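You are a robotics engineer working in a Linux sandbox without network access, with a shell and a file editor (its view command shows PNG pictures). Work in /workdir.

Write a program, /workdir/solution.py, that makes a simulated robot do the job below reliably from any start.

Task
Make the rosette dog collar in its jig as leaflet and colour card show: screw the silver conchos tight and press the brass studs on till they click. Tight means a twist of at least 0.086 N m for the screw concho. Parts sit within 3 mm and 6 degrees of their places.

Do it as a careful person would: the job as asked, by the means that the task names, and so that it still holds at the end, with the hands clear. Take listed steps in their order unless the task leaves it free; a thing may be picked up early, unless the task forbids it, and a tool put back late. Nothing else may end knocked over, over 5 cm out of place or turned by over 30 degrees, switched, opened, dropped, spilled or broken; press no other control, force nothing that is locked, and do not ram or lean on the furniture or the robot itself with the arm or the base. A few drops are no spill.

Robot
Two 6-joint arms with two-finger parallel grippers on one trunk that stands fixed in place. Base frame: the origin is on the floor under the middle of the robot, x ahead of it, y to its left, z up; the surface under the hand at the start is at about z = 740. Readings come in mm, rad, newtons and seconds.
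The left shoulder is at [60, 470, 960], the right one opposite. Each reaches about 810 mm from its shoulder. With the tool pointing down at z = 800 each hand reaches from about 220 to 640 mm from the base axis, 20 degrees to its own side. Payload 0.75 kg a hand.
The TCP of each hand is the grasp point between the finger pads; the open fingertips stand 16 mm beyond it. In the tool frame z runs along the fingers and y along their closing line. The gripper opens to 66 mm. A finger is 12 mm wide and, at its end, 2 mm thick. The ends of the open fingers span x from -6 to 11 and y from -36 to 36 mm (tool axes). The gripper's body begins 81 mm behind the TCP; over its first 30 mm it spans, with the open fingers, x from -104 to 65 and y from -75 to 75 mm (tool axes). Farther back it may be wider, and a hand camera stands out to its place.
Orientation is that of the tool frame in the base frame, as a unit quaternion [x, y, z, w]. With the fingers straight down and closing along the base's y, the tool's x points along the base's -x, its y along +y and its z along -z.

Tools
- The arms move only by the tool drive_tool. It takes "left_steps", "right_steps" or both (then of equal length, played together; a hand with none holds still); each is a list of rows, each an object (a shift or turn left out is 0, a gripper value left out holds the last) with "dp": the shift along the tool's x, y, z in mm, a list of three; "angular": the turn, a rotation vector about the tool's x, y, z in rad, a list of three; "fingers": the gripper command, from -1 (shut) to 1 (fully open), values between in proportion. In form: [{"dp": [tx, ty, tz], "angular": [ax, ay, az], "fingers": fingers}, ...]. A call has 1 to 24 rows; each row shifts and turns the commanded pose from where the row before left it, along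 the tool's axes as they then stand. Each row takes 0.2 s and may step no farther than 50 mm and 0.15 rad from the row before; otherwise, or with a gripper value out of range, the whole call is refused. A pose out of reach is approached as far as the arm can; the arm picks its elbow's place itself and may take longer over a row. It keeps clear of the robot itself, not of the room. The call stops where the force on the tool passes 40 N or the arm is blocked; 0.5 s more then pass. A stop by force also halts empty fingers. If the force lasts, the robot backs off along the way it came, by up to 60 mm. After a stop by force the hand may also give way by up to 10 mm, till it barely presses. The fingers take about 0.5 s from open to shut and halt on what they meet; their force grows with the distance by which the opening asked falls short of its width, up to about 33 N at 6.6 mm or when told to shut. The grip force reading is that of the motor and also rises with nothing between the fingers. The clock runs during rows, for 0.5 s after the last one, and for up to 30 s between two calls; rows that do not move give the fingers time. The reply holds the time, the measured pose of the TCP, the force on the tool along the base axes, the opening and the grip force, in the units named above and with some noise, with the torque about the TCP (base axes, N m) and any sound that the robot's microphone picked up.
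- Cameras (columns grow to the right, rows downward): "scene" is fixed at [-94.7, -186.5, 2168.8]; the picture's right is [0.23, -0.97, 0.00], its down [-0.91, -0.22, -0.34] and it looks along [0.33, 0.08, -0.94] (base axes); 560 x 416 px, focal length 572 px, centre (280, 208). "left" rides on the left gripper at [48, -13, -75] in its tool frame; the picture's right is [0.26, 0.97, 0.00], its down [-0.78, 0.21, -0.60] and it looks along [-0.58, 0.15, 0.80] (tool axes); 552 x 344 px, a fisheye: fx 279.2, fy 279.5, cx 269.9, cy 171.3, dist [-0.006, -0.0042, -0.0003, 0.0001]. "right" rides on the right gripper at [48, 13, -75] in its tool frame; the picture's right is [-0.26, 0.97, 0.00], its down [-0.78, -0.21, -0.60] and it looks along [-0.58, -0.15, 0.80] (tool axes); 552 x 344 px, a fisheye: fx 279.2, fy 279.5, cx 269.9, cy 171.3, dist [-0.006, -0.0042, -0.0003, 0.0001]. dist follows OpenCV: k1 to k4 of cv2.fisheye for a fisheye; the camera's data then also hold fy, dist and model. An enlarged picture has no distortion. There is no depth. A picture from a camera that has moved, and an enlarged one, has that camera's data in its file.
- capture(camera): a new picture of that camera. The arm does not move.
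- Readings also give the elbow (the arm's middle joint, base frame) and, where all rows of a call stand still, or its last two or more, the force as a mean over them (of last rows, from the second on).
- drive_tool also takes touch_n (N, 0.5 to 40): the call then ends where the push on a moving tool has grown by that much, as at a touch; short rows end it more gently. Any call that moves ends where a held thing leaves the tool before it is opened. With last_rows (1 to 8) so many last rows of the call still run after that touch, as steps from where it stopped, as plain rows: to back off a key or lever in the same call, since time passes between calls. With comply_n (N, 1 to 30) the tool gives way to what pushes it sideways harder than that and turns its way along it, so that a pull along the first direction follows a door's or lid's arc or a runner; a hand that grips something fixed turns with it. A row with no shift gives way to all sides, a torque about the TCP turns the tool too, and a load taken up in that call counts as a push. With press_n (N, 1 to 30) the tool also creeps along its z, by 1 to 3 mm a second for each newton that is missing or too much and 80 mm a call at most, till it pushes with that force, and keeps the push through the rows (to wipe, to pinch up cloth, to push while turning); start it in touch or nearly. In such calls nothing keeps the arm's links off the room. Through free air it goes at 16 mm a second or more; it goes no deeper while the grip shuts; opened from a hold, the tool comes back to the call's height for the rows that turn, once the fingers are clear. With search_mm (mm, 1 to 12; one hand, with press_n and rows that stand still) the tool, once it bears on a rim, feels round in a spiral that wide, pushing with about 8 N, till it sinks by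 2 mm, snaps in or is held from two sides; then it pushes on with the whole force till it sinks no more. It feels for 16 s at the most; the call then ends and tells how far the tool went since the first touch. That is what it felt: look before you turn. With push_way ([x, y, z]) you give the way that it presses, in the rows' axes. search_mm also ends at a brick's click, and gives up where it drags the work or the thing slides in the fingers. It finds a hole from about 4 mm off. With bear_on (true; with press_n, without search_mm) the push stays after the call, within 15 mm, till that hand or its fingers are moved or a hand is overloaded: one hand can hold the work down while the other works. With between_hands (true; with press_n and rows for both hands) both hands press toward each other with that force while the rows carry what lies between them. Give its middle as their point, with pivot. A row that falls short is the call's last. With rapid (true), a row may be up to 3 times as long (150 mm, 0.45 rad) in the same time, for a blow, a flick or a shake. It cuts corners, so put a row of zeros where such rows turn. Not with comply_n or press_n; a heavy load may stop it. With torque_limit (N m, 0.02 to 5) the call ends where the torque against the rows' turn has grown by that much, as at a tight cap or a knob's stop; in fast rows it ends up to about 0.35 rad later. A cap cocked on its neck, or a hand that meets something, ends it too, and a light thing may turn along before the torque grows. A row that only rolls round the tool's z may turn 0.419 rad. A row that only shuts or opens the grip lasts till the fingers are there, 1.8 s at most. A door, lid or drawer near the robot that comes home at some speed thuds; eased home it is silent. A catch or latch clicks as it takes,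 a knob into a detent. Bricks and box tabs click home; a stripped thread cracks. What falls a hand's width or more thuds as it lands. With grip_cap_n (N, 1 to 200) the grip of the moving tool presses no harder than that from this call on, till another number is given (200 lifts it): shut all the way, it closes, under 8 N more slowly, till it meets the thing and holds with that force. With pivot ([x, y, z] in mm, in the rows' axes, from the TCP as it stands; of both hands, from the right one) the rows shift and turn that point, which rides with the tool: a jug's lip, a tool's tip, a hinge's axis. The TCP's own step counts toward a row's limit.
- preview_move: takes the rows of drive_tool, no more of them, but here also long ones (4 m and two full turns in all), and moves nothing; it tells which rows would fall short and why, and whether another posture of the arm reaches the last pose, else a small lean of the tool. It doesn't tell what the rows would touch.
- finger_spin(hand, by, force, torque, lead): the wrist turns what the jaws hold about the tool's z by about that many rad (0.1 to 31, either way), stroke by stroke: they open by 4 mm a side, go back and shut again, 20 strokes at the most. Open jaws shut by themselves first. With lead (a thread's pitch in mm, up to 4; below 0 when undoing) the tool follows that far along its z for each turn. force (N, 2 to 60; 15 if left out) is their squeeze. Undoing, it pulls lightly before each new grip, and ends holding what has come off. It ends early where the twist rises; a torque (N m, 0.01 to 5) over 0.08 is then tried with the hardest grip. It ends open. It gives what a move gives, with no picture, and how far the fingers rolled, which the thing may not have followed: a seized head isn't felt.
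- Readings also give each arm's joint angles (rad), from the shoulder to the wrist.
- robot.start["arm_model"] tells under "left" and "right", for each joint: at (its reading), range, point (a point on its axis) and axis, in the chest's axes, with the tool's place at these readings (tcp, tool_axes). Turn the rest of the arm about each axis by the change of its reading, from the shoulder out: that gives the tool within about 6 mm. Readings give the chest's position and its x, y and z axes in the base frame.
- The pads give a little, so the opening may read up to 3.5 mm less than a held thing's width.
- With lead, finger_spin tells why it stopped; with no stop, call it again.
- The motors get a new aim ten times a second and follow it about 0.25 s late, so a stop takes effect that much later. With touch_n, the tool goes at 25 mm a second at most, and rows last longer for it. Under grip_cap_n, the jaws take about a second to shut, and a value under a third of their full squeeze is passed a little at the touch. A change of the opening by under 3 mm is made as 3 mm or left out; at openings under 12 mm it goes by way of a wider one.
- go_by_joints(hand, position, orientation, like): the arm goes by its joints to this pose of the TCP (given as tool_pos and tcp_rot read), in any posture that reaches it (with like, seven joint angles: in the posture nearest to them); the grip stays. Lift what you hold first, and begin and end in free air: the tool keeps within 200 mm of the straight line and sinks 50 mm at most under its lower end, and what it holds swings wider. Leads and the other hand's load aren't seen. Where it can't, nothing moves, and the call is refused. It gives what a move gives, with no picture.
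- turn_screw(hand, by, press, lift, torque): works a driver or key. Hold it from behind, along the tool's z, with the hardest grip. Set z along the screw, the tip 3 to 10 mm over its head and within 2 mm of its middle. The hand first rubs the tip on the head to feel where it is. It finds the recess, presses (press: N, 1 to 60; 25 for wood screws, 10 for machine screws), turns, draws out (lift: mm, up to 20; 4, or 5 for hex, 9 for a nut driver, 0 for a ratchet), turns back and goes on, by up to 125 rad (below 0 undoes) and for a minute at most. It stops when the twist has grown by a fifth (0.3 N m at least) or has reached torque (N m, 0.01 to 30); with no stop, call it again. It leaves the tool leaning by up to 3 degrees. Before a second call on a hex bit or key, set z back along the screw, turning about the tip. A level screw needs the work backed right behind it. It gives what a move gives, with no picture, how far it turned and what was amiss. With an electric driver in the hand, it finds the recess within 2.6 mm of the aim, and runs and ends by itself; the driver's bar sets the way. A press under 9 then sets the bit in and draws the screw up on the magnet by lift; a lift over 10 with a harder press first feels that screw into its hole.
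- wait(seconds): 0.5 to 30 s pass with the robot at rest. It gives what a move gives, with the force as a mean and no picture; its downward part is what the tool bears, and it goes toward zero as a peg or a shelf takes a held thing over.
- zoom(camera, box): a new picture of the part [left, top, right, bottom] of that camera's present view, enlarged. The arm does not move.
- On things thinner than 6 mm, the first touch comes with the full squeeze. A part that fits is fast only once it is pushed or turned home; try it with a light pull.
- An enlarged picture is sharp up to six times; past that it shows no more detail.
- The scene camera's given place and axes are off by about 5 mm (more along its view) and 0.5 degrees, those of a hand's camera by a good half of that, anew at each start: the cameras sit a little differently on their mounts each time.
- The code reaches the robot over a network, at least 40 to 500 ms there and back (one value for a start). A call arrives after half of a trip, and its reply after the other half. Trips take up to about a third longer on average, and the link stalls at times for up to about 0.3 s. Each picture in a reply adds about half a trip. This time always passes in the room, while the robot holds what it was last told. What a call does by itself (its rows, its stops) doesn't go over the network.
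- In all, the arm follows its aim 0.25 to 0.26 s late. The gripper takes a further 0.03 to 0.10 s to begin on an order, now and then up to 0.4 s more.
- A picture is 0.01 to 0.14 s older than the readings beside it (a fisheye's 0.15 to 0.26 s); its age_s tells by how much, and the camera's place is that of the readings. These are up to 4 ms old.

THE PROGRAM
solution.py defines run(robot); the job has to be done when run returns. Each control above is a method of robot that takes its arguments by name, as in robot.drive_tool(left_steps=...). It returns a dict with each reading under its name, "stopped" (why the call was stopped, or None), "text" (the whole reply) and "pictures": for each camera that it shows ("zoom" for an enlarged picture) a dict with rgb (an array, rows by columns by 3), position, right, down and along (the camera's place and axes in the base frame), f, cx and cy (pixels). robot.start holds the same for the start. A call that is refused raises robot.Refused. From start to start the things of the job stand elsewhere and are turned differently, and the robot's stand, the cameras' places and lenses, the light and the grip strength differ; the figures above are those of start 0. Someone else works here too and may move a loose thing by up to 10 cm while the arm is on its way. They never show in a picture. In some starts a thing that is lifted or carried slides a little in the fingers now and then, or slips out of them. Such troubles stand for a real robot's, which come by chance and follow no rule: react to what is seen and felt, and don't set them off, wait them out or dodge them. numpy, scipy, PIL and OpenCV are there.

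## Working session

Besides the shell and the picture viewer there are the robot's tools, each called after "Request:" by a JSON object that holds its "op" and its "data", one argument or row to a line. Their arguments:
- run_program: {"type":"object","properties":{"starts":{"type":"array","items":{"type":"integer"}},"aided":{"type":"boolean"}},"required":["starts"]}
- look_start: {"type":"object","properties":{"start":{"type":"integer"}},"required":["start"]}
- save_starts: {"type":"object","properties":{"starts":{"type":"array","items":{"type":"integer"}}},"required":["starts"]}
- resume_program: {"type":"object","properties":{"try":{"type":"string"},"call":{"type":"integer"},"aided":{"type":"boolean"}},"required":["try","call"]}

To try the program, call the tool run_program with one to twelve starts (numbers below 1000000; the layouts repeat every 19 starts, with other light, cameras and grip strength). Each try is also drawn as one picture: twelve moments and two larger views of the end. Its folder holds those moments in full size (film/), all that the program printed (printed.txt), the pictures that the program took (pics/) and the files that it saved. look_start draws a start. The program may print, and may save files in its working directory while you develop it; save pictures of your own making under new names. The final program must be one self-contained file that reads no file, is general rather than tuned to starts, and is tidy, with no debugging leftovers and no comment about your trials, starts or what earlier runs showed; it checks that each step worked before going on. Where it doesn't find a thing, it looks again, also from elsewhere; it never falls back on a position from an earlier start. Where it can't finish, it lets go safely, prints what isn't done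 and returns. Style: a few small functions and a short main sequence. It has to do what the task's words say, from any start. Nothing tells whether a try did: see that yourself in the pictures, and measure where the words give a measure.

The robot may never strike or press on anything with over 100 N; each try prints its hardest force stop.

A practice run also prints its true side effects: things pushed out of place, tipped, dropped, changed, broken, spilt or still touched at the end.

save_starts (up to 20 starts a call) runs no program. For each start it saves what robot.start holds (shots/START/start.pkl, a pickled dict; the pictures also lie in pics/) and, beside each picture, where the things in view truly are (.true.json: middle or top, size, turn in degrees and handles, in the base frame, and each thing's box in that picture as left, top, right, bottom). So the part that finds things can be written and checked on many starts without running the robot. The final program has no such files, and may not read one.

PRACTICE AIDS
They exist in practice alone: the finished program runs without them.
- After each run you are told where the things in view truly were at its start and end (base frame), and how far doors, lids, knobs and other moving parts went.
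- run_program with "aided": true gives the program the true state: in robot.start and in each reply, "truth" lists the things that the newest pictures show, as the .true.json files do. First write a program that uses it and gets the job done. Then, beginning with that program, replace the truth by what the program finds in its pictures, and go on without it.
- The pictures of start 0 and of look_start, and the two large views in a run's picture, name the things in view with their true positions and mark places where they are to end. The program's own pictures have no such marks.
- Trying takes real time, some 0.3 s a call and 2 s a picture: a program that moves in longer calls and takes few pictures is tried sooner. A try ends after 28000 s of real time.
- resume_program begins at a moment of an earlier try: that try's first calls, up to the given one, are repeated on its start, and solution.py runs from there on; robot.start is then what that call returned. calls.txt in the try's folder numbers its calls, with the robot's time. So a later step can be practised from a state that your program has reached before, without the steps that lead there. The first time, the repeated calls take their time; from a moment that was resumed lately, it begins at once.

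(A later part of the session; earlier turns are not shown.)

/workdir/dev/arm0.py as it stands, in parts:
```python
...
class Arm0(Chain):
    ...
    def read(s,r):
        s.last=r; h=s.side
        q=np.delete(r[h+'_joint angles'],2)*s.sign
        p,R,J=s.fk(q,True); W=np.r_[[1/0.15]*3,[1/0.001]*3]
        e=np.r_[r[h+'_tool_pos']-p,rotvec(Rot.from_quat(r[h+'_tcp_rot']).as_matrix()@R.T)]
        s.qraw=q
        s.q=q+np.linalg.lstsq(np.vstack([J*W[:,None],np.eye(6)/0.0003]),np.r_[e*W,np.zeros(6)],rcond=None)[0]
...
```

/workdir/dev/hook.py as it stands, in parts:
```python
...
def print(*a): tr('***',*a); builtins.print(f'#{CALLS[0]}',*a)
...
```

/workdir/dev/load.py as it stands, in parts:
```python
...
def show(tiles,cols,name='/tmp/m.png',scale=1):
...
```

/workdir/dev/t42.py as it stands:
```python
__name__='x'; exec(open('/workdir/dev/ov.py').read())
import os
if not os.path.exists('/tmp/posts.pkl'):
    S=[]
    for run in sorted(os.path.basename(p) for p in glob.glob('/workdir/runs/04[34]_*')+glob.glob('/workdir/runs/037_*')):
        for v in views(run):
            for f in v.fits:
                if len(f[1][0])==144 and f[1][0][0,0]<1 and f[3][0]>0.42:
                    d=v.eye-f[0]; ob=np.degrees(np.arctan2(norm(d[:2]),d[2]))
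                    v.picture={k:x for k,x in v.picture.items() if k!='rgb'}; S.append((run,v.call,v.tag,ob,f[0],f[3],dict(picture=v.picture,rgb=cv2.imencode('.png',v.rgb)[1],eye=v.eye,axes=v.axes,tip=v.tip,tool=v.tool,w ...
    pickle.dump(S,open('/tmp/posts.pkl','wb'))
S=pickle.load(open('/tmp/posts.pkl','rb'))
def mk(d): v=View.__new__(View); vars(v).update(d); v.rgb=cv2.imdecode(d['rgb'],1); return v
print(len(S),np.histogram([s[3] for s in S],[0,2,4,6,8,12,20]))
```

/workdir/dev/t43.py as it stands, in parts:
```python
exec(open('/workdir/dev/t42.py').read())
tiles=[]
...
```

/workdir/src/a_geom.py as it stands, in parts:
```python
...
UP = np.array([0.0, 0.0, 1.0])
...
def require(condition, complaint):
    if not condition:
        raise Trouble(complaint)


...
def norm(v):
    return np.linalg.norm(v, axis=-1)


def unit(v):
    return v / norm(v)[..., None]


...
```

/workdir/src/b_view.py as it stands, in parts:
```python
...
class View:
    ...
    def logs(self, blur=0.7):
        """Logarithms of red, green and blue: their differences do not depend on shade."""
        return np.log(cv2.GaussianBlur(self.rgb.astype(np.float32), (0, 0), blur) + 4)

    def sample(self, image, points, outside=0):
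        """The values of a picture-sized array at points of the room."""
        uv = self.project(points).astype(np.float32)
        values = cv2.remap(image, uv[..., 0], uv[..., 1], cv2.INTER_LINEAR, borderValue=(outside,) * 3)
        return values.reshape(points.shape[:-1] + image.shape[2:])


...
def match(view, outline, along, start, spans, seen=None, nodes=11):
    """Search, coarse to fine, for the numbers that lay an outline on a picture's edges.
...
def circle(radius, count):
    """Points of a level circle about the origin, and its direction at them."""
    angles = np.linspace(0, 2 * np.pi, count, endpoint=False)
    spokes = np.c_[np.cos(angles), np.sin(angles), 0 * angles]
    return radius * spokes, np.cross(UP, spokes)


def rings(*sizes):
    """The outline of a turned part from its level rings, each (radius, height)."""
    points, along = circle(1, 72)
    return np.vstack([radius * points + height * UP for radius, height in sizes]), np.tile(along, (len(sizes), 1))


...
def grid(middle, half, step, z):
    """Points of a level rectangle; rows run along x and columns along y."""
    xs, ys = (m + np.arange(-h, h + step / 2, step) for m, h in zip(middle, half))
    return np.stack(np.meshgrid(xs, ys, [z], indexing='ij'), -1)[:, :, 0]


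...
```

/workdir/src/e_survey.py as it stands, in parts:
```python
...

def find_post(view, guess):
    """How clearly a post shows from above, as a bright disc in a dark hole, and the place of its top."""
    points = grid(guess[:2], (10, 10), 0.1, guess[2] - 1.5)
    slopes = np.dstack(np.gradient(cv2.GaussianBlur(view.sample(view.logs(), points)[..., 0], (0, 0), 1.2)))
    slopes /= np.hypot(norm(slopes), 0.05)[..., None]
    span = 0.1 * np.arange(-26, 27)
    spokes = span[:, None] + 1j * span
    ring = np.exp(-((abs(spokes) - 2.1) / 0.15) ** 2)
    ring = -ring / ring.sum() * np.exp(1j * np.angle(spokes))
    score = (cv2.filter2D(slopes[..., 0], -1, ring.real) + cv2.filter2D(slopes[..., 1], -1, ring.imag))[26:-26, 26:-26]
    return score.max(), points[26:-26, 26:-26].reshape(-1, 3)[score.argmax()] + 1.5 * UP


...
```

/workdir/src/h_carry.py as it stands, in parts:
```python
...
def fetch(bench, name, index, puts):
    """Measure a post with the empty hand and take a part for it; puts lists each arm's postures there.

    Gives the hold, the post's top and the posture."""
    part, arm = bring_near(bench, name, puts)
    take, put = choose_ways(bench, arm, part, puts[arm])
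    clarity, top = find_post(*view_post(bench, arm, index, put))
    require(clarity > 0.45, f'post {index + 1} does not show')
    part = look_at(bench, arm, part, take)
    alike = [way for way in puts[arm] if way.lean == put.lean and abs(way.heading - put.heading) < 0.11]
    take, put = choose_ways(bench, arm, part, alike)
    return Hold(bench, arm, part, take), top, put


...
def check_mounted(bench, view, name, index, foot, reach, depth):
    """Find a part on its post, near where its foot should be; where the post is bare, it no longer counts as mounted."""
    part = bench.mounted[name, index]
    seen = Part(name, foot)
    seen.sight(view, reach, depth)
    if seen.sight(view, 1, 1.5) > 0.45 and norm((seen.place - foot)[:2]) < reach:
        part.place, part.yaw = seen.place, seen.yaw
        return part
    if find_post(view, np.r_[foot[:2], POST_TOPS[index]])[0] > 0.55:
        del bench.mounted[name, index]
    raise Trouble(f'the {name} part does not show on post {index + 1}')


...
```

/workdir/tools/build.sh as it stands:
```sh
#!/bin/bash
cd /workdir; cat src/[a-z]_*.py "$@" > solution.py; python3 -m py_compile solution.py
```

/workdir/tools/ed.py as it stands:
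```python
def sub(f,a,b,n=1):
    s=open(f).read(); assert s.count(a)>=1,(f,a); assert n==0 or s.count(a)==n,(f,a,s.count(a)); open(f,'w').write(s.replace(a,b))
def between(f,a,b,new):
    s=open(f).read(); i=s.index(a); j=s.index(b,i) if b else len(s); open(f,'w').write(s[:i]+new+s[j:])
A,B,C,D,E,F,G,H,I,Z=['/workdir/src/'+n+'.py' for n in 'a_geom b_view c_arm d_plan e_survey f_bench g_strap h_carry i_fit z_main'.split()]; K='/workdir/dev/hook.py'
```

```bash
cd /workdir && cat > dev/t44.py <<'EOF'
exec(open('/workdir/dev/t42.py').read())
def find_post2(view, guess):
    points = grid(guess[:2], (10, 10), 0.1, guess[2] - 1.5)
    slopes = np.dstack(np.gradient(cv2.GaussianBlur(view.sample(view.logs(), points)[..., 0], (0, 0), 1.2)))
    slopes /= np.hypot(norm(slopes), 0.05)[..., None]
    span = 0.1 * np.arange(-26, 27)
    spokes = span[:, None] + 1j * span
    ring = np.exp(-((abs(spokes) - 2.1) / 0.15) ** 2)
    ring = -ring / ring.sum() * np.exp(1j * np.angle(spokes))
    score = (cv2.filter2D(slopes[..., 0], -1, ring.real) + cv2.filter2D(slopes[..., 1], -1, ring.imag))[26:-26, 26:-26]
    place = points[26:-26, 26:-26].reshape(-1, 3)[score.argmax()] + 1.5 * UP
    ray = place - view.eye
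    slant = ray * [1, 1, 0] / -ray[2]          # how far the top seems shifted for each mm of the post's length
    tip, along = rings((0.95, 0))
    rim, ra = rings((2.1, -1.5))
    far = rim @ slant > 0
    tip, along = np.vstack([tip, rim[far]]), np.vstack([along, ra[far]])
    side = np.cross(UP, unit(slant))
    ways = np.array([7 * slant + 0.4 * unit(slant), 0.4 * side])
    mid = place + 7 * slant
    x, c = match(view, lambda x: mid + x @ ways + tip, along, (0, 0), (1, 1), nodes=15)
    return score.max(), place, c, mid + x @ ways
tiles=[]; R=[]
for run,call,tag,ob,g,(c,p),d in sorted(S,key=lambda s:-s[3]):
    v=mk(d); c1,p1,c2,p2=find_post2(v,g); e=unit((v.eye-p1)[:2]); dd=(p2-p1)[:2]
    R.append((ob,c1,c2,-dd@e,dd@[e[1],-e[0]]))
    if len(tiles)<40:
        im=v.sample(v.rgb,grid(p2[:2],(6,6),0.06,p2[2])).copy(); cv2.circle(im,(100,100),16,(0,255,0),1)
        cv2.putText(im,f'{run[1:3]}_{run[9:]} {call} {ob:.0f} {c1:.2f} {c2:.2f}',(2,12),0,.42,(255,255,255),1); tiles.append(im)
R=np.array(R); np.set_printoptions(linewidth=200,suppress=True,precision=2)
for a,b in ((0,1),(1,2),(2,3),(3,5),(5,8),(8,20)):
    m=(R[:,0]>=a)&(R[:,0]<b)&(R[:,1]>0.55)
    if m.any(): print(a,b,m.sum(),'mean',R[m].mean(0),'sd',R[m].std(0),'max',abs(R[m]).max(0),'min c2',R[m,2].min())
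print(R[R[:,1]<=0.55])
show(tiles,8)
EOF
python3 dev/t44.py
```

```text
139 (array([117,  11,   2,   5,   2,   2]), array([ 0,  2,  4,  6,  8, 12, 20]))
0 1 71 mean [ 0.48  0.9   0.73  0.08 -0.  ] sd [0.26 0.06 0.12 0.09 0.04] max [0.99 0.96 0.93 0.64 0.1 ] min c2 0.5159569950487101
1 2 46 mean [ 1.39  0.84  0.71  0.12 -0.01] sd [0.29 0.08 0.12 0.12 0.06] max [1.99 0.95 0.92 0.56 0.2 ] min c2 0.4265535212234759
2 3 8 mean [2.46 0.82 0.73 0.22 0.02] sd [0.34 0.07 0.06 0.26 0.05] max [2.92 0.89 0.81 0.89 0.08] min c2 0.6711502702689522
3 5 4 mean [ 3.4   0.78  0.75  0.51 -0.03] sd [0.41 0.09 0.12 0.37 0.1 ] max [4.1  0.92 0.92 1.04 0.16] min c2 0.5958741275639435
5 8 2 mean [5.64 0.74 0.84 0.51 0.11] sd [0.56 0.04 0.07 0.42 0.08] max [6.2  0.78 0.9  0.93 0.19] min c2 0.7670118423927627
8 20 2 mean [13.12  0.61  0.87  2.18  0.16] sd [0.36 0.02 0.01 1.32 0.03] max [13.49  0.63  0.88  3.5   0.18] min c2 0.861884637175825
[[ 8.37  0.47  0.3  -0.28 -0.16]
 [ 8.07  0.44  0.2   1.27 -0.47]
 [ 7.61  0.53  0.26 -0.26 -0.27]
 [ 7.27  0.49  0.27 -0.24  0.02]
 [ 7.24  0.47  0.29  0.04 -0.33]
 [ 7.19  0.52  0.22 -0.1  -0.08]]
```

View /tmp/m.png

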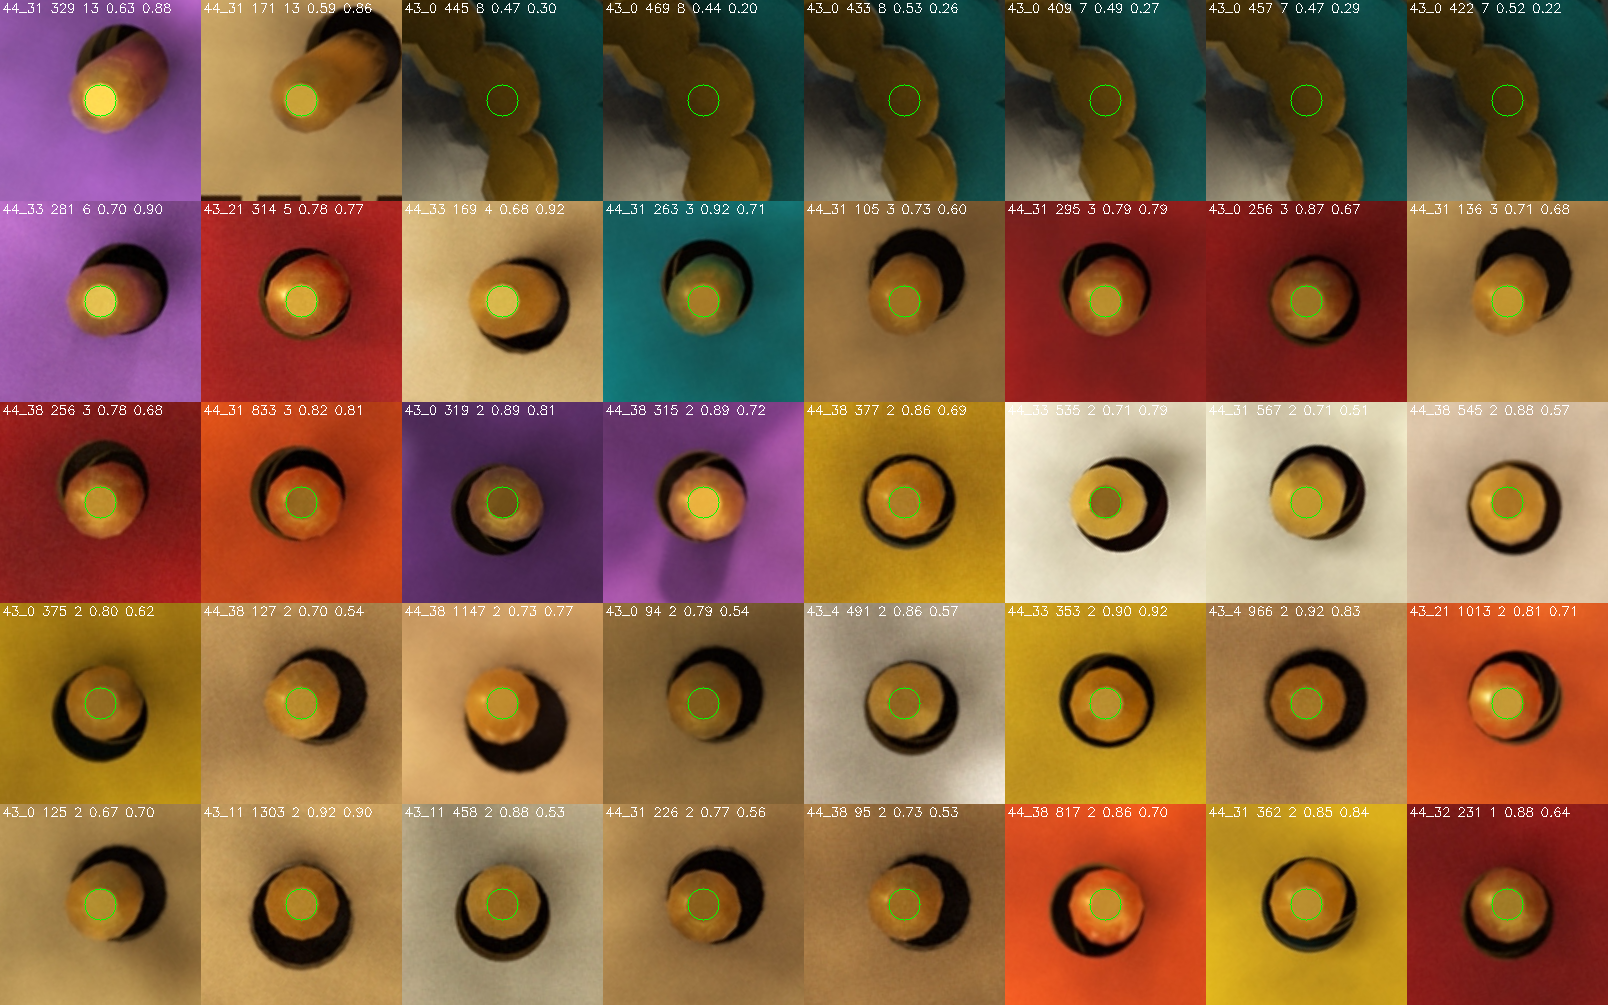

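```bash
cd /workdir && python3 - <<'EOF'
exec(open('tools/ed.py').read())
sub(E,'''    return score.max(), points[26:-26, 26:-26].reshape(-1, 3)[score.argmax()] + 1.5 * UP
''','''    clarity, top = find_post_top(view, points[26:-26, 26:-26].reshape(-1, 3)[score.argmax()] + 1.5 * UP)
    return (score.max() + clarity) / 2, top
''')
sub(E,'''def find_post(view, guess):''','''def find_post_top(view, shank):
    """How clearly the flat tip of a post shows, and its place: seen at a slant, it lies beyond the post's shank."""
    slant = (shank - view.eye) * [1, 1, 0] / (view.eye[2] - shank[2])
    points, along = rings((0.95, 0), (2.1, -1.5))
    clear = (points[:, 2] == 0) | (points @ slant > 0)
    middle, ways = shank + 7 * slant, np.array([7 * slant + 0.4 * unit(slant), 0.4 * np.cross(UP, unit(slant))])
    x, clarity = match(view, lambda x: middle + x @ ways + points[clear], along[clear], (0, 0), (1, 1), nodes=15)
    return clarity, middle + x @ ways


def find_post(view, guess):''')
sub(H,"require(clarity > 0.45, f'post {index + 1} does not show')","require(clarity > 0.48, f'post {index + 1} does not show')")
EOF
tools/build.sh dev/hook.py && python3 tools/lint.py 2>&1 | grep -v unused | head; cat > dev/t45.py <<'EOF'
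exec(open('/workdir/dev/t42.py').read())
c=np.array([find_post(mk(s[-1]),s[4])[0] for s in S]); print(np.sort(c).round(2)[:25])
EOF
python3 dev/t45.py; df -h /workdir /tmp | tail -2; du -sh runs
```

```text
lines 1516 long 3
139 (array([117,  11,   2,   5,   2,   2]), array([ 0,  2,  4,  6,  8, 12, 20]))
[0.32 0.37 0.38 0.38 0.38 0.39 0.61 0.62 0.63 0.65 0.66 0.66 0.66 0.67 0.67 0.69 0.69 0.7  0.71 0.71 0.71 0.71 0.71 0.71 0.72]
/dev/vda        252G  4.6G   77G   6% /
/dev/vda        252G  4.6G   77G   6% /
3.1G	runs
```

```bash
cd /workdir && python3 - <<'EOF'
exec(open('tools/ed.py').read())
sub(H,"require(clarity > 0.48, f'post","require(clarity > 0.5, f'post")
sub(H,"POST_TOPS[index]])[0] > 0.55:","POST_TOPS[index]])[0] > 0.5:")
EOF
tools/build.sh dev/hook.py
```

```text
(no output)
```

Request:
{"op": "run_program", "data": {
  "starts": [49,50,51,52,53,39]
}}

```text
start 49: the program ran to its end; ended at 2581 s after 1020 calls; force stops 0; side effects: none; picture: runs/045_start49/film.png
truly, at the start (base frame, mm): face strap middle [407.0, 3.0, 756.0], turned -95.0 degrees; large leather rosette middle [379.0, 335.0, 760.0], turned -96.0 degrees; large leather rosette middle [373.0, 277.0, 760.0], turned -96.0 degrees; large leather rosette middle [384.0, 392.0, 760.0], turned -96.0 degrees; small leather rosette middle [314.0, 283.0, 760.0], turned -96.0 degrees; small leather rosette middle [325.0, 398.0, 760.0], turned -96.0 degrees; small leather rosette middle [319.0, 340.0, 760.0], turned -96.0 degrees; screw concho middle [423.0, -399.0, 745.0], turned -110.0 degrees; screw concho middle [343.0, -340.0, 745.0], turned 154.0 degrees; screw concho middle [342.0, -84.0, 745.0], turned -14.0 degrees; brass stud middle [384.0, 222.0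, 746.0], turned -2.0 degrees; brass stud middle [440.0, -278.0, 746.0], turned 100.0 degrees; brass stud middle [330.0, 113.0, 746.0], turned -107.0 degrees; brass stud middle [303.0, -1.0, 746.0], turned 62.0 degrees; brass stud middle [415.0, -237.0, 746.0], turned -72.0 degrees; brass stud middle [291.0, 172.0, 746.0], turned 61.0 degrees
truly, at the end (base frame, mm): face strap middle [488.0, 20.0, 758.0], turned -90.0 degrees; large leather rosette middle [488.0, 105.0, 762.0], turned -148.0 degrees; large leather rosette middle [487.0, 20.0, 762.0], turned -58.0 degrees; large leather rosette middle [487.0, -65.0, 762.0], turned 138.0 degrees; small leather rosette middle [488.0, 105.0, 767.0], turned -161.0 degrees; small leather rosette middle [487.0, 21.0, 767.0], turned -178.0 degrees; small leather rosette middle [487.0, -64.0, 767.0], turned 80.0 degrees; screw concho middle [487.0, 21.0, 774.0], turned -28.0 degrees; screw concho middle [487.0, -64.0, 774.0], turned -160.0 degrees; screw concho middle [487.0, 106.0, 774.0], turned 24.0 degrees; brass stud middle [487.0, 63.0, 766.0], turned -46.0 degrees; brass stud middle [487.0, -104.0, 766.0], turned 132.0 degrees; brass stud middle [487.0, 173.0, 766.0], turned -77.0 degrees; brass stud middle [487.0, 146.0, 766.0], turned 87.0 degrees; brass stud middle [487.0, -22.0, 766.0], turned -10.0 degrees; brass stud middle [487.0, -131.0, 766.0], turned 63.0 degrees
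#1020 The collar is done.
#1020 t 2581 cpu 224

start 50: the program ran to its end; ended at 2333 s after 894 calls; force stops 0; side effects: none; picture: runs/045_start50/film.png
truly, at the start (base frame, mm): face strap middle [488.0, 78.0, 756.0], turned -102.0 degrees; large leather rosette middle [504.0, 348.0, 760.0], turned -89.0 degrees; large leather rosette middle [506.0, 290.0, 760.0], turned -89.0 degrees; large leather rosette middle [503.0, 406.0, 760.0], turned -89.0 degrees; small leather rosette middle [446.0, 289.0, 760.0], turned -89.0 degrees; small leather rosette middle [443.0, 405.0, 760.0], turned -89.0 degrees; small leather rosette middle [444.0, 347.0, 760.0], turned -89.0 degrees; screw concho middle [415.0, 51.0, 745.0], turned -8.0 degrees; screw concho middle [393.0, -223.0, 745.0], turned -141.0 degrees; screw concho middle [490.0, -123.0, 745.0], turned -128.0 degrees; brass stud middle [376.0, 329.0, 746.0], turned 41.0 degrees; brass stud middle [407.0, 211.0, 746.0], turned 66.0 degrees; brass stud middle [398.0, -139.0, 746.0], turned 38.0 degrees; brass stud middle [468.0, -195.0, 746.0], turned -171.0 degrees; brass stud middle [623.0, -310.0, 746.0], turned 82.0 degrees; brass stud middle [507.0, -181.0, 746.0], turned 159.0 degrees
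truly, at the end (base frame, mm): face strap middle [586.0, 70.0, 758.0], turned -90.0 degrees; large leather rosette middle [586.0, 155.0, 762.0], turned -150.0 degrees; large leather rosette middle [586.0, 70.0, 762.0], turned -153.0 degrees; large leather rosette middle [588.0, -15.0, 762.0], turned 141.0 degrees; small leather rosette middle [586.0, 155.0, 767.0], turned -151.0 degrees; small leather rosette middle [586.0, 70.0, 767.0], turned 177.0 degrees; small leather rosette middle [587.0, -15.0, 767.0], turned 146.0 degrees; screw concho middle [587.0, 155.0, 774.0], turned -33.0 degrees; screw concho middle [587.0, 70.0, 774.0], turned -138.0 degrees; screw concho middle [490.0, -123.0, 745.0], turned -128.0 degrees; brass stud middle [398.0, -139.0, 746.0], turned 38.0 degrees; brass stud middle [468.0, -195.0, 746.0], turned -171.0 degrees; brass stud middle [623.0, -310.0, 746.0], turned 82.0 degrees; brass stud middle [507.0, -181.0, 746.0], turned 159.0 degrees; rosette board middle [473.0, 348.0, 752.0], turned -88.0 degrees; letter n slug middle [482.0, -580.0, 751.0], turned -90.0 degrees
truly, parts that move: light switch rocker turns from -7 (shut) to 7 (open) degrees: 7 at the start, 7 to 7 on the way, 7 at the end
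#483 concho on post 3: the concho on post 3 does not get tight
#526 concho on post 3: the concho on post 3 does not get tight
#564 concho on post 3: the concho on post 3 does not get tight
#889 concho on post 7: no hand can turn a concho on post 7
#892 concho on post 7: no hand can turn a concho on post 7
#892 concho on post 7: no hand can turn a concho on post 7
#892 concho on post 7: no hand can turn a concho on post 7
#892 concho on post 7: no hand can turn a concho on post 7
#892 concho on post 7: no hand can turn a concho on post 7
#894 Not done: concho on post 7, stud on post 1, stud on post 2, stud on post 4, stud on post 6, stud on post 8, stud on post 9
#894 t 2333 cpu 225

start 51: the program ran to its end; ended at 2713 s after 1040 calls; force stops 0; side effects: none; picture: runs/045_start51/film.png
truly, at the start (base frame, mm): face strap middle [394.0, 108.0, 756.0], turned -85.0 degrees; large leather rosette middle [382.0, 413.0, 760.0], turned -82.0 degrees; large leather rosette middle [390.0, 356.0, 760.0], turned -82.0 degrees; large leather rosette middle [374.0, 470.0, 760.0], turned -82.0 degrees; small leather rosette middle [330.0, 347.0, 760.0], turned -82.0 degrees; small leather rosette middle [314.0, 462.0, 760.0], turned -82.0 degrees; small leather rosette middle [322.0, 405.0, 760.0], turned -82.0 degrees; screw concho middle [287.0, 18.0, 745.0], turned 73.0 degrees; screw concho middle [547.0, -229.0, 745.0], turned -146.0 degrees; screw concho middle [419.0, -274.0, 745.0], turned 112.0 degrees; brass stud middle [338.0, 73.0, 746.0], turned 42.0 degrees; brass stud middle [411.0, -103.0, 746.0], turned -168.0 degrees; brass stud middle [363.0, -137.0, 746.0], turned -141.0 degrees; brass stud middle [332.0, 168.0, 746.0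], turned -54.0 degrees; brass stud middle [329.0, 281.0, 746.0], turned -69.0 degrees; brass stud middle [305.0, -160.0, 746.0], turned 122.0 degrees
truly, at the end (base frame, mm): face strap middle [487.0, 71.0, 758.0], turned -90.0 degrees; large leather rosette middle [486.0, 156.0, 762.0], turned -122.0 degrees; large leather rosette middle [486.0, 71.0, 762.0], turned -147.0 degrees; large leather rosette middle [486.0, -15.0, 762.0], turned 144.0 degrees; small leather rosette middle [487.0, 156.0, 767.0], turned -123.0 degrees; small leather rosette middle [486.0, 71.0, 767.0], turned -178.0 degrees; small leather rosette middle [486.0, -15.0, 767.0], turned 170.0 degrees; screw concho middle [487.0, 155.0, 774.0], turned -119.0 degrees; screw concho middle [487.0, -15.0, 776.0], turned 104.0 degrees; screw concho middle [487.0, 70.0, 774.0], turned 132.0 degrees; brass stud middle [487.0, 28.0, 766.0], turned 153.0 degrees; brass stud middle [487.0, -82.0, 766.0], turned -171.0 degrees; brass stud middle [486.0, 222.0, 766.0], turned -60.0 degrees; brass stud middle [487.0, 113.0, 766.0], turned -115.0 degrees; brass stud middle [487.0, -55.0, 766.0], turned 78.0 degrees; door lever middle [714.0, 712.0, 1021.0], turned to -0.0 degrees (shut 0.0, open 40.0)
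truly, parts that move: light switch rocker turns from -7 (shut) to 7 (open) degrees: 7 at the start, 7 to 7 on the way, 7 at the end; door lever turns from 0 (shut) to 40 (open) degrees: -0 at the start, -0 to -0 on the way, -0 at the end
#1040 The collar is done.
#1040 t 2713 cpu 207

start 52: the program ran to its end; ended at 3121 s after 1295 calls; force stops 0; side effects: none; picture: runs/045_start52/film.png
truly, at the start (base frame, mm): face strap middle [443.0, -26.0, 756.0], turned -93.0 degrees; large leather rosette middle [420.0, 322.0, 760.0], turned -92.0 degrees; large leather rosette middle [418.0, 264.0, 760.0], turned -92.0 degrees; large leather rosette middle [422.0, 379.0, 760.0], turned -92.0 degrees; small leather rosette middle [358.0, 265.0, 760.0], turned -92.0 degrees; small leather rosette middle [362.0, 381.0, 760.0], turned -92.0 degrees; small leather rosette middle [360.0, 323.0, 760.0], turned -92.0 degrees; screw concho middle [466.0, -264.0, 745.0], turned 61.0 degrees; screw concho middle [409.0, -254.0, 745.0], turned 143.0 degrees; screw concho middle [368.0, -334.0, 745.0], turned 165.0 degrees; brass stud middle [346.0, -83.0, 746.0], turned -111.0 degrees; brass stud middle [381.0, -66.0, 746.0], turned -140.0 degrees; brass stud middle [440.0, 191.0, 746.0], turned 177.0 degrees; brass stud middle [370.0, -17.0, 746.0], turned -160.0 degrees; brass stud middle [492.0, 34.0, 746.0], turned -85.0 degrees; brass stud middle [347.0, 113.0, 746.0], turned -36.0 degrees
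truly, at the end (base frame, mm): face strap middle [537.0, 20.0, 758.0], turned -90.0 degrees; large leather rosette middle [537.0, 105.0, 762.0], turned -150.0 degrees; large leather rosette middle [537.0, 21.0, 762.0], turned -32.0 degrees; large leather rosette middle [536.0, -65.0, 762.0], turned 142.0 degrees; small leather rosette middle [537.0, 105.0, 767.0], turned -54.0 degrees; small leather rosette middle [537.0, 21.0, 767.0], turned 140.0 degrees; small leather rosette middle [537.0, -65.0, 767.0], turned 142.0 degrees; screw concho middle [537.0, 20.0, 774.0], turned -4.0 degrees; screw concho middle [537.0, 105.0, 774.0], turned 93.0 degrees; screw concho middle [537.0, -65.0, 774.0], turned 106.0 degrees; brass stud middle [537.0, -105.0, 766.0], turned -144.0 degrees; brass stud middle [537.0, -22.0, 766.0], turned 172.0 degrees; brass stud middle [537.0, 145.0, 766.0], turned -162.0 degrees; brass stud middle [537.0, 172.0, 766.0], turned -135.0 degrees; brass stud middle [537.0, 63.0, 766.0], turned -84.0 degrees; brass stud middle [537.0, -132.0, 766.0], turned -58.0 degrees
#323 concho on post 3: the concho part has moved
#812 concho on post 5: the concho part does not show on post 5
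#894 concho on post 7: the concho does not take the thread of post 7
#1295 The collar is done.
#1295 t 3121 cpu 272

start 53: the program ran to its end; ended at 2716 s after 1060 calls; force stops 0; side effects: none; picture: runs/045_start53/film.png
truly, at the start (base frame, mm): face strap middle [401.0, -15.0, 756.0], turned -89.0 degrees; large leather rosette middle [386.0, 296.0, 760.0], turned -92.0 degrees; large leather rosette middle [384.0, 238.0, 760.0], turned -92.0 degrees; large leather rosette middle [389.0, 354.0, 760.0], turned -92.0 degrees; small leather rosette middle [324.0, 240.0, 760.0], turned -92.0 degrees; small leather rosette middle [329.0, 356.0, 760.0], turned -92.0 degrees; small leather rosette middle [326.0, 298.0, 760.0], turned -92.0 degrees; screw concho middle [343.0, 140.0, 745.0], turned -76.0 degrees; screw concho middle [306.0, 74.0, 745.0], turned -157.0 degrees; screw concho middle [389.0, -331.0, 745.0], turned -26.0 degrees; brass stud middle [272.0, -60.0, 746.0], turned -29.0 degrees; brass stud middle [566.0, 289.0, 746.0], turned -53.0 degrees; brass stud middle [271.0, 300.0, 746.0], turned -82.0 degrees; brass stud middle [345.0, -159.0, 746.0], turned -1.0 degrees; brass stud middle [302.0, -303.0, 746.0], turned 42.0 degrees; brass stud middle [378.0, -215.0, 746.0], turned -154.0 degrees
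truly, at the end (base frame, mm): face strap middle [488.0, 20.0, 758.0], turned -90.0 degrees; large leather rosette middle [488.0, 105.0, 762.0], turned -123.0 degrees; large leather rosette middle [487.0, 21.0, 762.0], turned -149.0 degrees; large leather rosette middle [487.0, -65.0, 762.0], turned 144.0 degrees; small leather rosette middle [488.0, 105.0, 767.0], turned -61.0 degrees; small leather rosette middle [487.0, 20.0, 767.0], turned -179.0 degrees; small leather rosette middle [488.0, -64.0, 767.0], turned 153.0 degrees; screw concho middle [487.0, 105.0, 774.0], turned -171.0 degrees; screw concho middle [487.0, 20.0, 774.0], turned -125.0 degrees; screw concho middle [487.0, -65.0, 774.0], turned 32.0 degrees; brass stud middle [487.0, 172.0, 766.0], turned -1.0 degrees; brass stud middle [487.0, 145.0, 766.0], turned -72.0 degrees; brass stud middle [487.0, 63.0, 766.0], turned 5.0 degrees; brass stud middle [487.0, -105.0, 766.0], turned -27.0 degrees; brass stud middle [487.0, -22.0, 766.0], turned -6.0 degrees; brass stud middle [487.0, -132.0, 766.0], turned -176.0 degrees
#1060 The collar is done.
#1060 t 2716 cpu 225

start 39: the program ran to its end; ended at 2807 s after 1047 calls; force stops 0; side effects: none; picture: runs/045_start39/film.png
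truly, at the start (base frame, mm): face strap middle [342.0, 31.0, 756.0], turned -88.0 degrees; large leather rosette middle [342.0, 311.0, 760.0], turned -103.0 degrees; large leather rosette middle [329.0, 255.0, 760.0], turned -103.0 degrees; large leather rosette middle [356.0, 368.0, 760.0], turned -103.0 degrees; small leather rosette middle [271.0, 269.0, 760.0], turned -103.0 degrees; small leather rosette middle [297.0, 382.0, 760.0], turned -103.0 degrees; small leather rosette middle [284.0, 325.0, 760.0], turned -103.0 degrees; screw concho middle [317.0, -243.0, 745.0], turned 10.0 degrees; screw concho middle [411.0, -391.0, 745.0], turned -170.0 degrees; screw concho middle [280.0, -202.0, 745.0], turned 30.0 degrees; brass stud middle [468.0, 367.0, 746.0], turned -83.0 degrees; brass stud middle [391.0, -47.0, 746.0], turned -108.0 degrees; brass stud middle [261.0, -14.0, 746.0], turned 43.0 degrees; brass stud middle [359.0, -166.0, 746.0], turned -148.0 degrees; brass stud middle [240.0, 151.0, 746.0], turned -132.0 degrees; brass stud middle [284.0, 151.0, 746.0], turned -114.0 degrees
truly, at the end (base frame, mm): face strap middle [436.0, 20.0, 758.0], turned -90.0 degrees; large leather rosette middle [437.0, 104.0, 762.0], turned -145.0 degrees; large leather rosette middle [438.0, 20.0, 762.0], turned -148.0 degrees; large leather rosette middle [437.0, -64.0, 762.0], turned 149.0 degrees; small leather rosette middle [437.0, 104.0, 767.0], turned -145.0 degrees; small leather rosette middle [438.0, 20.0, 767.0], turned 163.0 degrees; small leather rosette middle [437.0, -65.0, 767.0], turned 157.0 degrees; screw concho middle [437.0, 105.0, 774.0], turned 67.0 degrees; screw concho middle [437.0, 20.0, 774.0], turned -128.0 degrees; screw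 concho middle [437.0, -65.0, 774.0], turned 70.0 degrees; brass stud middle [437.0, -132.0, 766.0], turned 174.0 degrees; brass stud middle [437.0, 145.0, 766.0], turned -50.0 degrees; brass stud middle [437.0, 172.0, 766.0], turned 80.0 degrees; brass stud middle [437.0, 63.0, 766.0], turned -79.0 degrees; brass stud middle [437.0, -22.0, 766.0], turned -73.0 degrees; brass stud middle [437.0, -105.0, 766.0], turned -119.0 degrees
truly, parts that move: door lever turns from 0 (shut) to 40 (open) degrees: -0 at the start, -0 to -0 on the way, -0 at the end
#1047 The collar is done.
#1047 t 2807 cpu 220
```

```bash
cd /workdir; cat dev/cs.py; python3 dev/cs.py 045_start51 'concho on post 7' | tail -40
```

```text
# concho history per stroke: python3 dev/cs.py run [tag]
import pickle,sys,numpy as np
np.set_printoptions(linewidth=220,suppress=True,precision=1)
L=pickle.load(open(f'/workdir/runs/{sys.argv[1]}/log.pkl','rb')); tag=sys.argv[2]; on=False; line=''; last=None
for l in L:
    if l[0]=='pic': on=l[2]['tag']==tag
    if l[0]=='play' and l[2]['tag']==tag: line+=' '+('C' if l[2]['width']<21 else 'o')+'%.1f,%.1f,%.1f'%tuple(l[2]['tip']%100)+('(w%.1f)'%l[2]['width'] if l[2]['width']<21 else '')
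    if l[0]=='round' and on and len(l[3][0])==128 and l[1]!=last:
        print(l[1],line[-75:],'=> %.1f,%.1f,%.1f'%tuple(l[5][1]%100),'y%.0f'%np.degrees(l[4])); line=''; last=l[1]
656  o87.0,66.1,0.0 o23.5,66.2,96.1 o46.3,73.9,7.1 => 44.2,72.7,40.1 y11
662  o92.6,1.2,97.0 o93.1,0.8,93.8 o44.5,73.5,2.8 => 43.8,72.3,40.1 y11
665  o43.2,72.1,96.7 o42.7,72.3,58.9 => 43.6,72.6,40.2 y11
675 w18.0) C84.9,85.4,97.1(w18.0) C84.2,86.5,90.0(w18.0) C84.1,86.2,83.6(w18.0) => 84.3,86.5,82.6 y15
685 w18.0) C85.3,86.6,72.8(w18.0) C85.4,86.6,72.7(w18.0) C85.7,86.6,72.9(w18.0) => 85.2,87.0,71.7 y17
704 5.1,85.7,75.8 C86.0,87.0,76.6(w17.7) C85.9,86.8,76.5(w17.7) o85.5,83.0,82.2 => 84.5,85.9,72.0 y11
709  o86.0,86.0,76.5 o85.7,85.6,76.9 C86.1,86.4,76.9(w18.0) o85.4,85.2,74.3 => 84.4,85.5,71.8 y0
712  C85.4,86.6,74.1(w18.0) o84.5,86.4,74.2 => 84.5,85.7,71.6 y11
715  C85.8,87.0,74.1(w18.0) o85.8,85.9,74.3 => 85.0,85.9,71.7 y0
719  C85.4,85.5,74.9(w18.0) C85.8,85.7,74.9(w18.0) o86.2,85.5,79.2 => 85.0,85.5,71.4 y17
725 77.5 o85.4,83.7,75.4 o83.7,85.6,75.3 C84.9,86.8,75.2(w18.0) o83.5,85.2,71.7 => 84.5,86.1,71.3 y6
729  o85.7,85.9,75.9 C85.5,86.4,75.5(w18.0) o83.8,85.8,72.8 => 84.1,85.6,71.4 y17
736 75.3 o85.5,87.1,75.7 o83.7,85.2,74.6 C84.8,86.9,74.4(w18.0) o83.7,85.5,72.3 => 84.5,85.8,71.1 y4
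742 74.9 o83.6,84.5,73.9 o84.6,84.9,75.5 C85.8,86.7,75.4(w18.0) o84.8,85.7,73.0 => 85.2,85.7,71.1 y15
745  C84.6,87.4,73.1(w17.7) o85.3,85.5,73.4 => 84.4,86.2,70.6 y2
748  C84.9,87.1,73.2(w18.0) o84.8,84.8,73.0 => 84.5,86.3,70.7 y15
751  C85.3,87.8,73.2(w18.0) o86.0,85.3,72.5 => 85.1,86.3,70.7 y2
754  C85.7,87.1,72.4(w18.0) o85.7,85.3,72.8 => 85.2,86.0,70.6 y13
757  C85.5,86.9,72.6(w18.0) o84.4,86.3,72.8 => 85.3,85.2,70.4 y0
760  C85.7,87.5,73.3(w18.0) o85.8,84.9,74.5 => 84.8,86.5,70.3 y11
763  C84.9,87.2,74.4(w18.0) o84.6,85.8,72.4 => 84.6,85.8,70.4 y0
766  C85.4,87.3,72.6(w18.0) o85.3,85.9,73.6 => 85.1,85.9,70.2 y9
769  C85.7,87.0,73.8(w18.0) o84.8,85.9,72.0 => 85.1,85.9,70.0 y21
772  C85.2,86.9,72.0(w18.0) o86.1,85.1,73.3 => 84.9,85.7,70.1 y9
775  C85.6,86.7,73.3(w18.0) o84.9,85.9,73.3 => 84.7,85.9,70.0 y21
779  C84.7,86.9,73.4(w18.0) C85.2,87.3,75.3(w18.0) o84.7,86.3,79.5 => 84.8,86.1,70.1 y9
787 74.3 o85.9,83.5,73.1 o84.6,87.3,73.8 C85.7,86.5,73.6(w18.0) o84.0,84.6,70.9 => 84.3,85.5,69.6 y21
792 5.3,86.1,73.5 C86.5,87.1,73.5(w18.0) C86.7,87.0,73.4(w18.0) o83.6,85.5,76.2 => 84.9,86.4,69.9 y13
798 4.1,85.3,72.7 C84.1,84.6,73.2(w18.0) C84.1,84.5,73.4(w18.0) o85.4,85.7,77.7 => 84.5,85.5,69.9 y9
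805 6.1,86.5,74.4 C86.8,86.7,74.1(w18.0) C87.0,86.6,74.2(w18.0) o83.6,85.3,75.9 => 84.9,85.6,69.6 y17
811 4.7,85.0,74.3 C85.6,85.3,75.4(w18.0) C85.4,85.3,75.6(w18.0) o86.4,85.9,77.8 => 84.5,85.6,69.6 y15
```

```bash
cd /workdir && python3 dev/cs.py 045_start50 'concho on post 3' | tail -90
```

```text
298  o95.5,78.5,97.9 o17.9,45.3,5.8 => 20.2,51.1,40.0 y15
304  o84.9,36.8,96.8 o85.5,35.7,93.6 o21.0,51.2,5.6 => 19.9,51.0,40.0 y15
307  o19.9,51.4,97.7 o21.2,50.3,58.7 => 20.1,50.7,39.0 y15
315 w17.9) C93.4,49.4,96.9(w17.9) C92.6,50.1,89.1(w17.9) C91.5,49.4,82.7(w17.9) => 91.7,48.7,80.6 y7
323 w17.9) C92.9,49.5,74.3(w17.9) C92.8,49.7,74.3(w17.9) C92.6,49.3,74.0(w17.9) => 92.7,48.8,72.8 y11
341 92.0 o92.0,47.7,77.6 o90.7,49.4,75.7 C95.5,47.4,76.1(w17.9) o91.7,50.2,78.2 => 91.1,49.8,73.0 y7
346 1.2,49.9,77.9 C95.4,47.0,77.9(w17.9) C94.9,47.4,77.5(w17.9) o92.2,50.0,87.6 => 91.0,49.8,73.1 y19
351  o90.3,50.1,75.1 o90.3,49.1,76.5 C95.5,46.5,77.2(w17.9) o91.5,49.5,77.2 => 91.0,49.8,72.7 y6
354  C95.3,46.8,78.0(w17.9) o91.4,49.5,76.9 => 91.0,49.6,72.6 y17
357  C96.0,46.3,77.8(w17.9) o91.3,49.9,76.1 => 91.0,49.5,72.6 y6
360  C95.9,46.7,77.0(w17.9) o91.8,49.4,76.6 => 91.0,49.8,72.7 y15
363  C95.5,46.3,77.2(w17.9) o91.0,49.5,76.0 => 91.2,49.7,72.8 y4
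366  C95.8,46.8,76.7(w17.9) o91.1,49.2,75.2 => 91.3,49.7,72.4 y15
369  C95.7,46.3,76.2(w17.9) o91.4,49.2,75.8 => 91.1,49.4,72.1 y4
372  C95.9,46.2,76.4(w17.9) o91.3,49.6,76.1 => 91.0,49.4,72.1 y13
375  C95.8,46.9,76.6(w17.9) o90.5,48.8,76.0 => 90.9,49.7,72.1 y2
378  C95.5,46.9,76.6(w17.9) o90.4,49.1,75.0 => 90.8,49.5,71.9 y11
381  C96.0,47.2,75.6(w17.9) o91.4,49.3,75.9 => 91.0,49.7,71.9 y0
384  C95.7,46.3,76.6(w17.9) o91.5,49.2,74.7 => 91.2,49.7,71.7 y9
387  C95.6,46.6,75.6(w17.9) o91.1,49.6,74.1 => 91.0,49.8,71.6 y21
390  C95.9,46.8,74.5(w17.9) o91.5,49.3,75.4 => 91.0,49.8,71.7 y9
393  C95.8,46.4,76.2(w17.9) o90.4,49.1,74.5 => 91.0,49.9,71.3 y19
396  C96.0,46.6,75.0(w17.9) o90.8,49.0,74.0 => 91.0,49.4,71.3 y7
399  C96.0,46.4,74.8(w17.9) o91.0,49.6,74.4 => 91.1,49.1,71.0 y19
402  C95.5,47.4,74.9(w17.9) o91.0,49.1,74.2 => 91.2,49.7,70.9 y7
405  C95.6,46.4,75.4(w17.9) o90.5,49.2,74.0 => 91.0,49.7,70.9 y17
408  C95.7,47.3,74.8(w17.9) o91.7,49.7,74.7 => 91.1,49.9,71.0 y6
411  C95.9,46.3,75.2(w17.9) o91.0,49.4,73.2 => 91.2,49.5,70.8 y15
414  C95.9,46.8,73.9(w17.9) o91.4,49.9,73.8 => 91.2,49.6,70.6 y6
417  C95.5,46.6,74.7(w17.9) o91.0,49.5,73.5 => 90.9,49.2,70.4 y15
420  C95.7,47.0,74.4(w17.9) o91.2,49.5,73.0 => 91.1,49.6,70.4 y4
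423  C95.5,47.0,74.1(w17.9) o91.5,49.0,73.9 => 91.0,49.8,70.2 y13
426  C95.6,46.4,74.7(w17.9) o91.0,49.4,73.8 => 90.9,49.6,70.1 y2
429  C95.7,46.8,74.5(w17.9) o91.2,49.2,73.8 => 91.1,49.8,70.0 y11
432  C95.5,46.5,74.7(w17.9) o90.9,49.6,73.3 => 91.1,49.7,70.1 y0
435  C95.9,47.1,74.2(w17.9) o91.0,49.2,73.7 => 91.1,49.6,69.9 y11
438  C96.0,46.9,74.2(w17.9) o91.1,49.6,73.6 => 90.9,49.6,69.8 y0
441  C95.6,47.0,74.2(w17.9) o90.9,48.8,72.9 => 91.1,49.8,69.7 y9
444  C95.5,46.7,74.0(w17.9) o91.0,49.1,73.2 => 91.1,49.7,69.6 y21
447  C95.9,46.8,73.8(w17.9) o91.8,49.2,72.1 => 90.8,49.6,69.5 y7
450  C95.8,46.3,73.1(w17.9) o91.0,49.2,73.2 => 90.9,49.6,69.4 y19
453  C95.6,46.8,74.1(w17.9) o90.6,49.3,72.5 => 91.2,49.5,69.1 y7
456  C95.9,47.9,72.9(w17.9) o90.8,49.1,71.8 => 91.1,49.4,68.9 y4
459  C95.7,49.1,70.8(w17.9) o91.3,49.9,72.5 => 90.8,49.1,69.2 y11
462  C95.8,48.5,71.4(w17.9) o91.0,49.4,71.7 => 91.3,49.2,68.9 y11
465  C96.0,49.7,70.3(w17.9) o90.8,49.9,72.0 => 90.8,49.3,69.1 y9
468  C95.9,49.0,70.7(w17.9) o91.7,49.2,72.0 => 91.1,48.9,69.1 y9
471  C95.6,49.2,70.9(w17.9) o90.2,48.3,72.3 => 91.0,49.4,69.1 y7
474  C96.1,49.3,71.0(w17.9) o90.9,49.5,72.4 => 91.1,49.4,69.2 y7
477  C95.8,49.4,71.2(w17.9) o91.6,49.4,72.0 => 91.2,49.3,69.1 y6
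480  C95.7,48.9,71.0(w17.9) o90.7,49.8,72.1 => 91.0,49.5,69.3 y6
483  C96.2,48.7,71.0(w17.9) o91.2,49.8,72.5 => 91.0,49.4,69.4 y4
504 0.5,48.6,73.7 C91.9,48.7,73.7(w17.9) C92.3,48.5,73.9(w17.9) o90.4,50.4,77.9 => 91.7,48.8,69.1 y4
508  o90.9,48.9,72.7 C96.1,48.2,70.9(w17.9) o92.4,49.6,73.3 => 91.1,49.0,69.3 y4
511  C95.8,46.8,72.0(w17.9) o91.1,49.3,73.4 => 90.8,49.6,68.9 y4
514  C96.2,48.2,71.8(w17.9) o92.0,48.9,72.3 => 91.1,49.8,69.1 y2
517  C95.8,48.0,70.9(w17.9) o91.7,49.6,72.4 => 91.1,49.9,69.1 y2
520  C96.4,47.7,70.6(w17.9) o91.4,49.3,72.0 => 91.0,49.6,69.0 y2
523  C95.5,48.8,70.2(w17.9) o90.9,49.2,72.0 => 91.0,49.7,69.2 y0
526  C95.8,47.8,70.8(w17.9) o91.4,49.5,71.9 => 90.9,49.5,69.1 y0
543 92.2 o92.2,36.0,89.6 o89.9,49.0,72.1 C95.5,48.8,70.6(w17.9) o91.0,48.5,73.4 => 91.3,49.5,69.3 y17
546  C95.9,47.5,71.8(w17.9) o91.5,50.0,72.8 => 91.0,49.1,69.2 y17
549  C96.1,48.3,71.5(w17.9) o91.2,48.2,73.5 => 90.9,49.4,69.1 y15
552  C96.0,48.4,72.0(w17.9) o91.0,48.6,72.4 => 91.1,49.0,69.1 y15
555  C95.9,49.0,71.5(w17.9) o91.5,49.4,72.8 => 91.1,49.5,69.3 y13
558  C95.6,48.6,71.5(w17.9) o90.3,50.1,72.9 => 91.0,49.6,69.0 y13
561  C95.6,49.2,71.8(w17.9) o90.8,49.5,72.0 => 90.8,49.8,69.3 y13
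564  C96.0,49.0,70.6(w17.9) o90.6,49.6,72.4 => 91.2,49.3,69.1 y11
581 91.1 o92.2,36.6,89.2 o90.0,49.2,72.2 C96.1,48.6,70.2(w17.9) o91.0,49.6,72.8 => 91.3,49.0,69.2 y7
584  C96.0,47.7,71.3(w17.9) o90.9,49.6,72.3 => 91.3,49.6,69.0 y7
587  C96.2,48.4,70.9(w17.9) o90.8,48.9,72.7 => 91.2,49.6,68.8 y6
590  C96.0,49.4,71.2(w17.9) o91.7,49.9,71.2 => 91.2,49.1,69.0 y6
593  C95.6,47.1,70.2(w17.9) o91.6,49.5,71.9 => 91.2,49.5,69.1 y13
596  C95.9,48.7,70.5(w17.9) o90.9,49.5,72.0 => 91.0,49.8,69.0 y13
599  C95.8,49.2,70.9(w17.9) o90.6,50.7,72.0 => 90.9,49.6,69.2 y13
602  C96.1,48.1,70.2(w17.9) o90.4,49.0,71.6 => 91.1,49.6,69.1 y13
606  C95.8,49.1,70.3(w17.9) C95.7,49.1,70.2(w17.9) o90.7,49.0,78.7 => 91.2,49.2,69.3 y11
```

```bash
cd /workdir && for s in 49 50 51 52 53 39; do echo == $s; awk '/=====/{t=$3" "$4" "$5" "$6} /sight (purple|orange) zoom/{ if ($0 !~ /xx/) {n=split($0,a,"yaw "); split(a[2],b," "); o[t]=o[t]" "substr($3,1,1) b[1]; if(!(t in seen)){seen[t]=1; ord[++k]=t}} } END{for(i=1;i<=k;i++) print ord[i]":"o[ord[i]]}' runs/045_start$s/trace.txt; done; grep -n "FELT" runs/045_start*/trace.txt | awk -F: '{print $1,$3}' | awk '{a[$1]=a[$1]" "$2} END{for(k in a) print k,a[k]}'
```

```text
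== 49
large purple rosette t: p25.0 p-88.9 p0.0 p0.0
small orange rosette t: p0.0 o25.0 o-118.7 o15.0 o15.0
concho on post 7: p25.0 p20.0 p20.0
== 50
large purple rosette t: p0.0 p-119.8 p0.0 p0.0
small orange rosette t: p0.0 o0.0 o-117.7 o5.0 o5.0
== 51
large purple rosette t: p7.7 p-121.4 p0.0 p-2.3
small orange rosette t: p0.0 o7.7 o-91.0 o0.0 o-2.3
concho on post 7: p25.0 p25.0 p25.0
== 52
large purple rosette t: p-2.3 p-122.1 p0.0 p-2.3
small orange rosette t: p0.0 o-2.3 o-122.6 o25.0 o27.3
concho on post 7: p25.0 p25.0 p25.0 p25.0
== 53
large purple rosette t: p-2.3 p-122.3 p0.0 p-2.3
small orange rosette t: p0.0 o27.3 o-86.6 o5.0 o2.7
concho on post 7: p25.0 p25.0 p25.0
== 39
large purple rosette t: p17.3 p-87.8 p0.0 p2.3
small orange rosette t: p0.0 o17.3 o-87.8 o0.0 o2.3
concho on post 7: p0.0 p0.0 p0.0
runs/045_start53/trace.txt  #437 #447 #518 #617 #640 #701 #712 #719 #729 #751 #792 #813 #839
runs/045_start51/trace.txt  #460 #466 #621 #635 #641 #648 #702 #717 #777 #790 #796 #803 #809
runs/045_start52/trace.txt  #518 #525 #792 #798 #804 #810 #827 #834 #1066 #1071
runs/045_start49/trace.txt  #424 #433 #441 #530 #620 #626 #800
runs/045_start39/trace.txt  #364 #402 #440 #445 #451 #625 #635 #642 #647 #652 #788 #815
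runs/045_start50/trace.txt  #344 #502 #604 #882 #887
```

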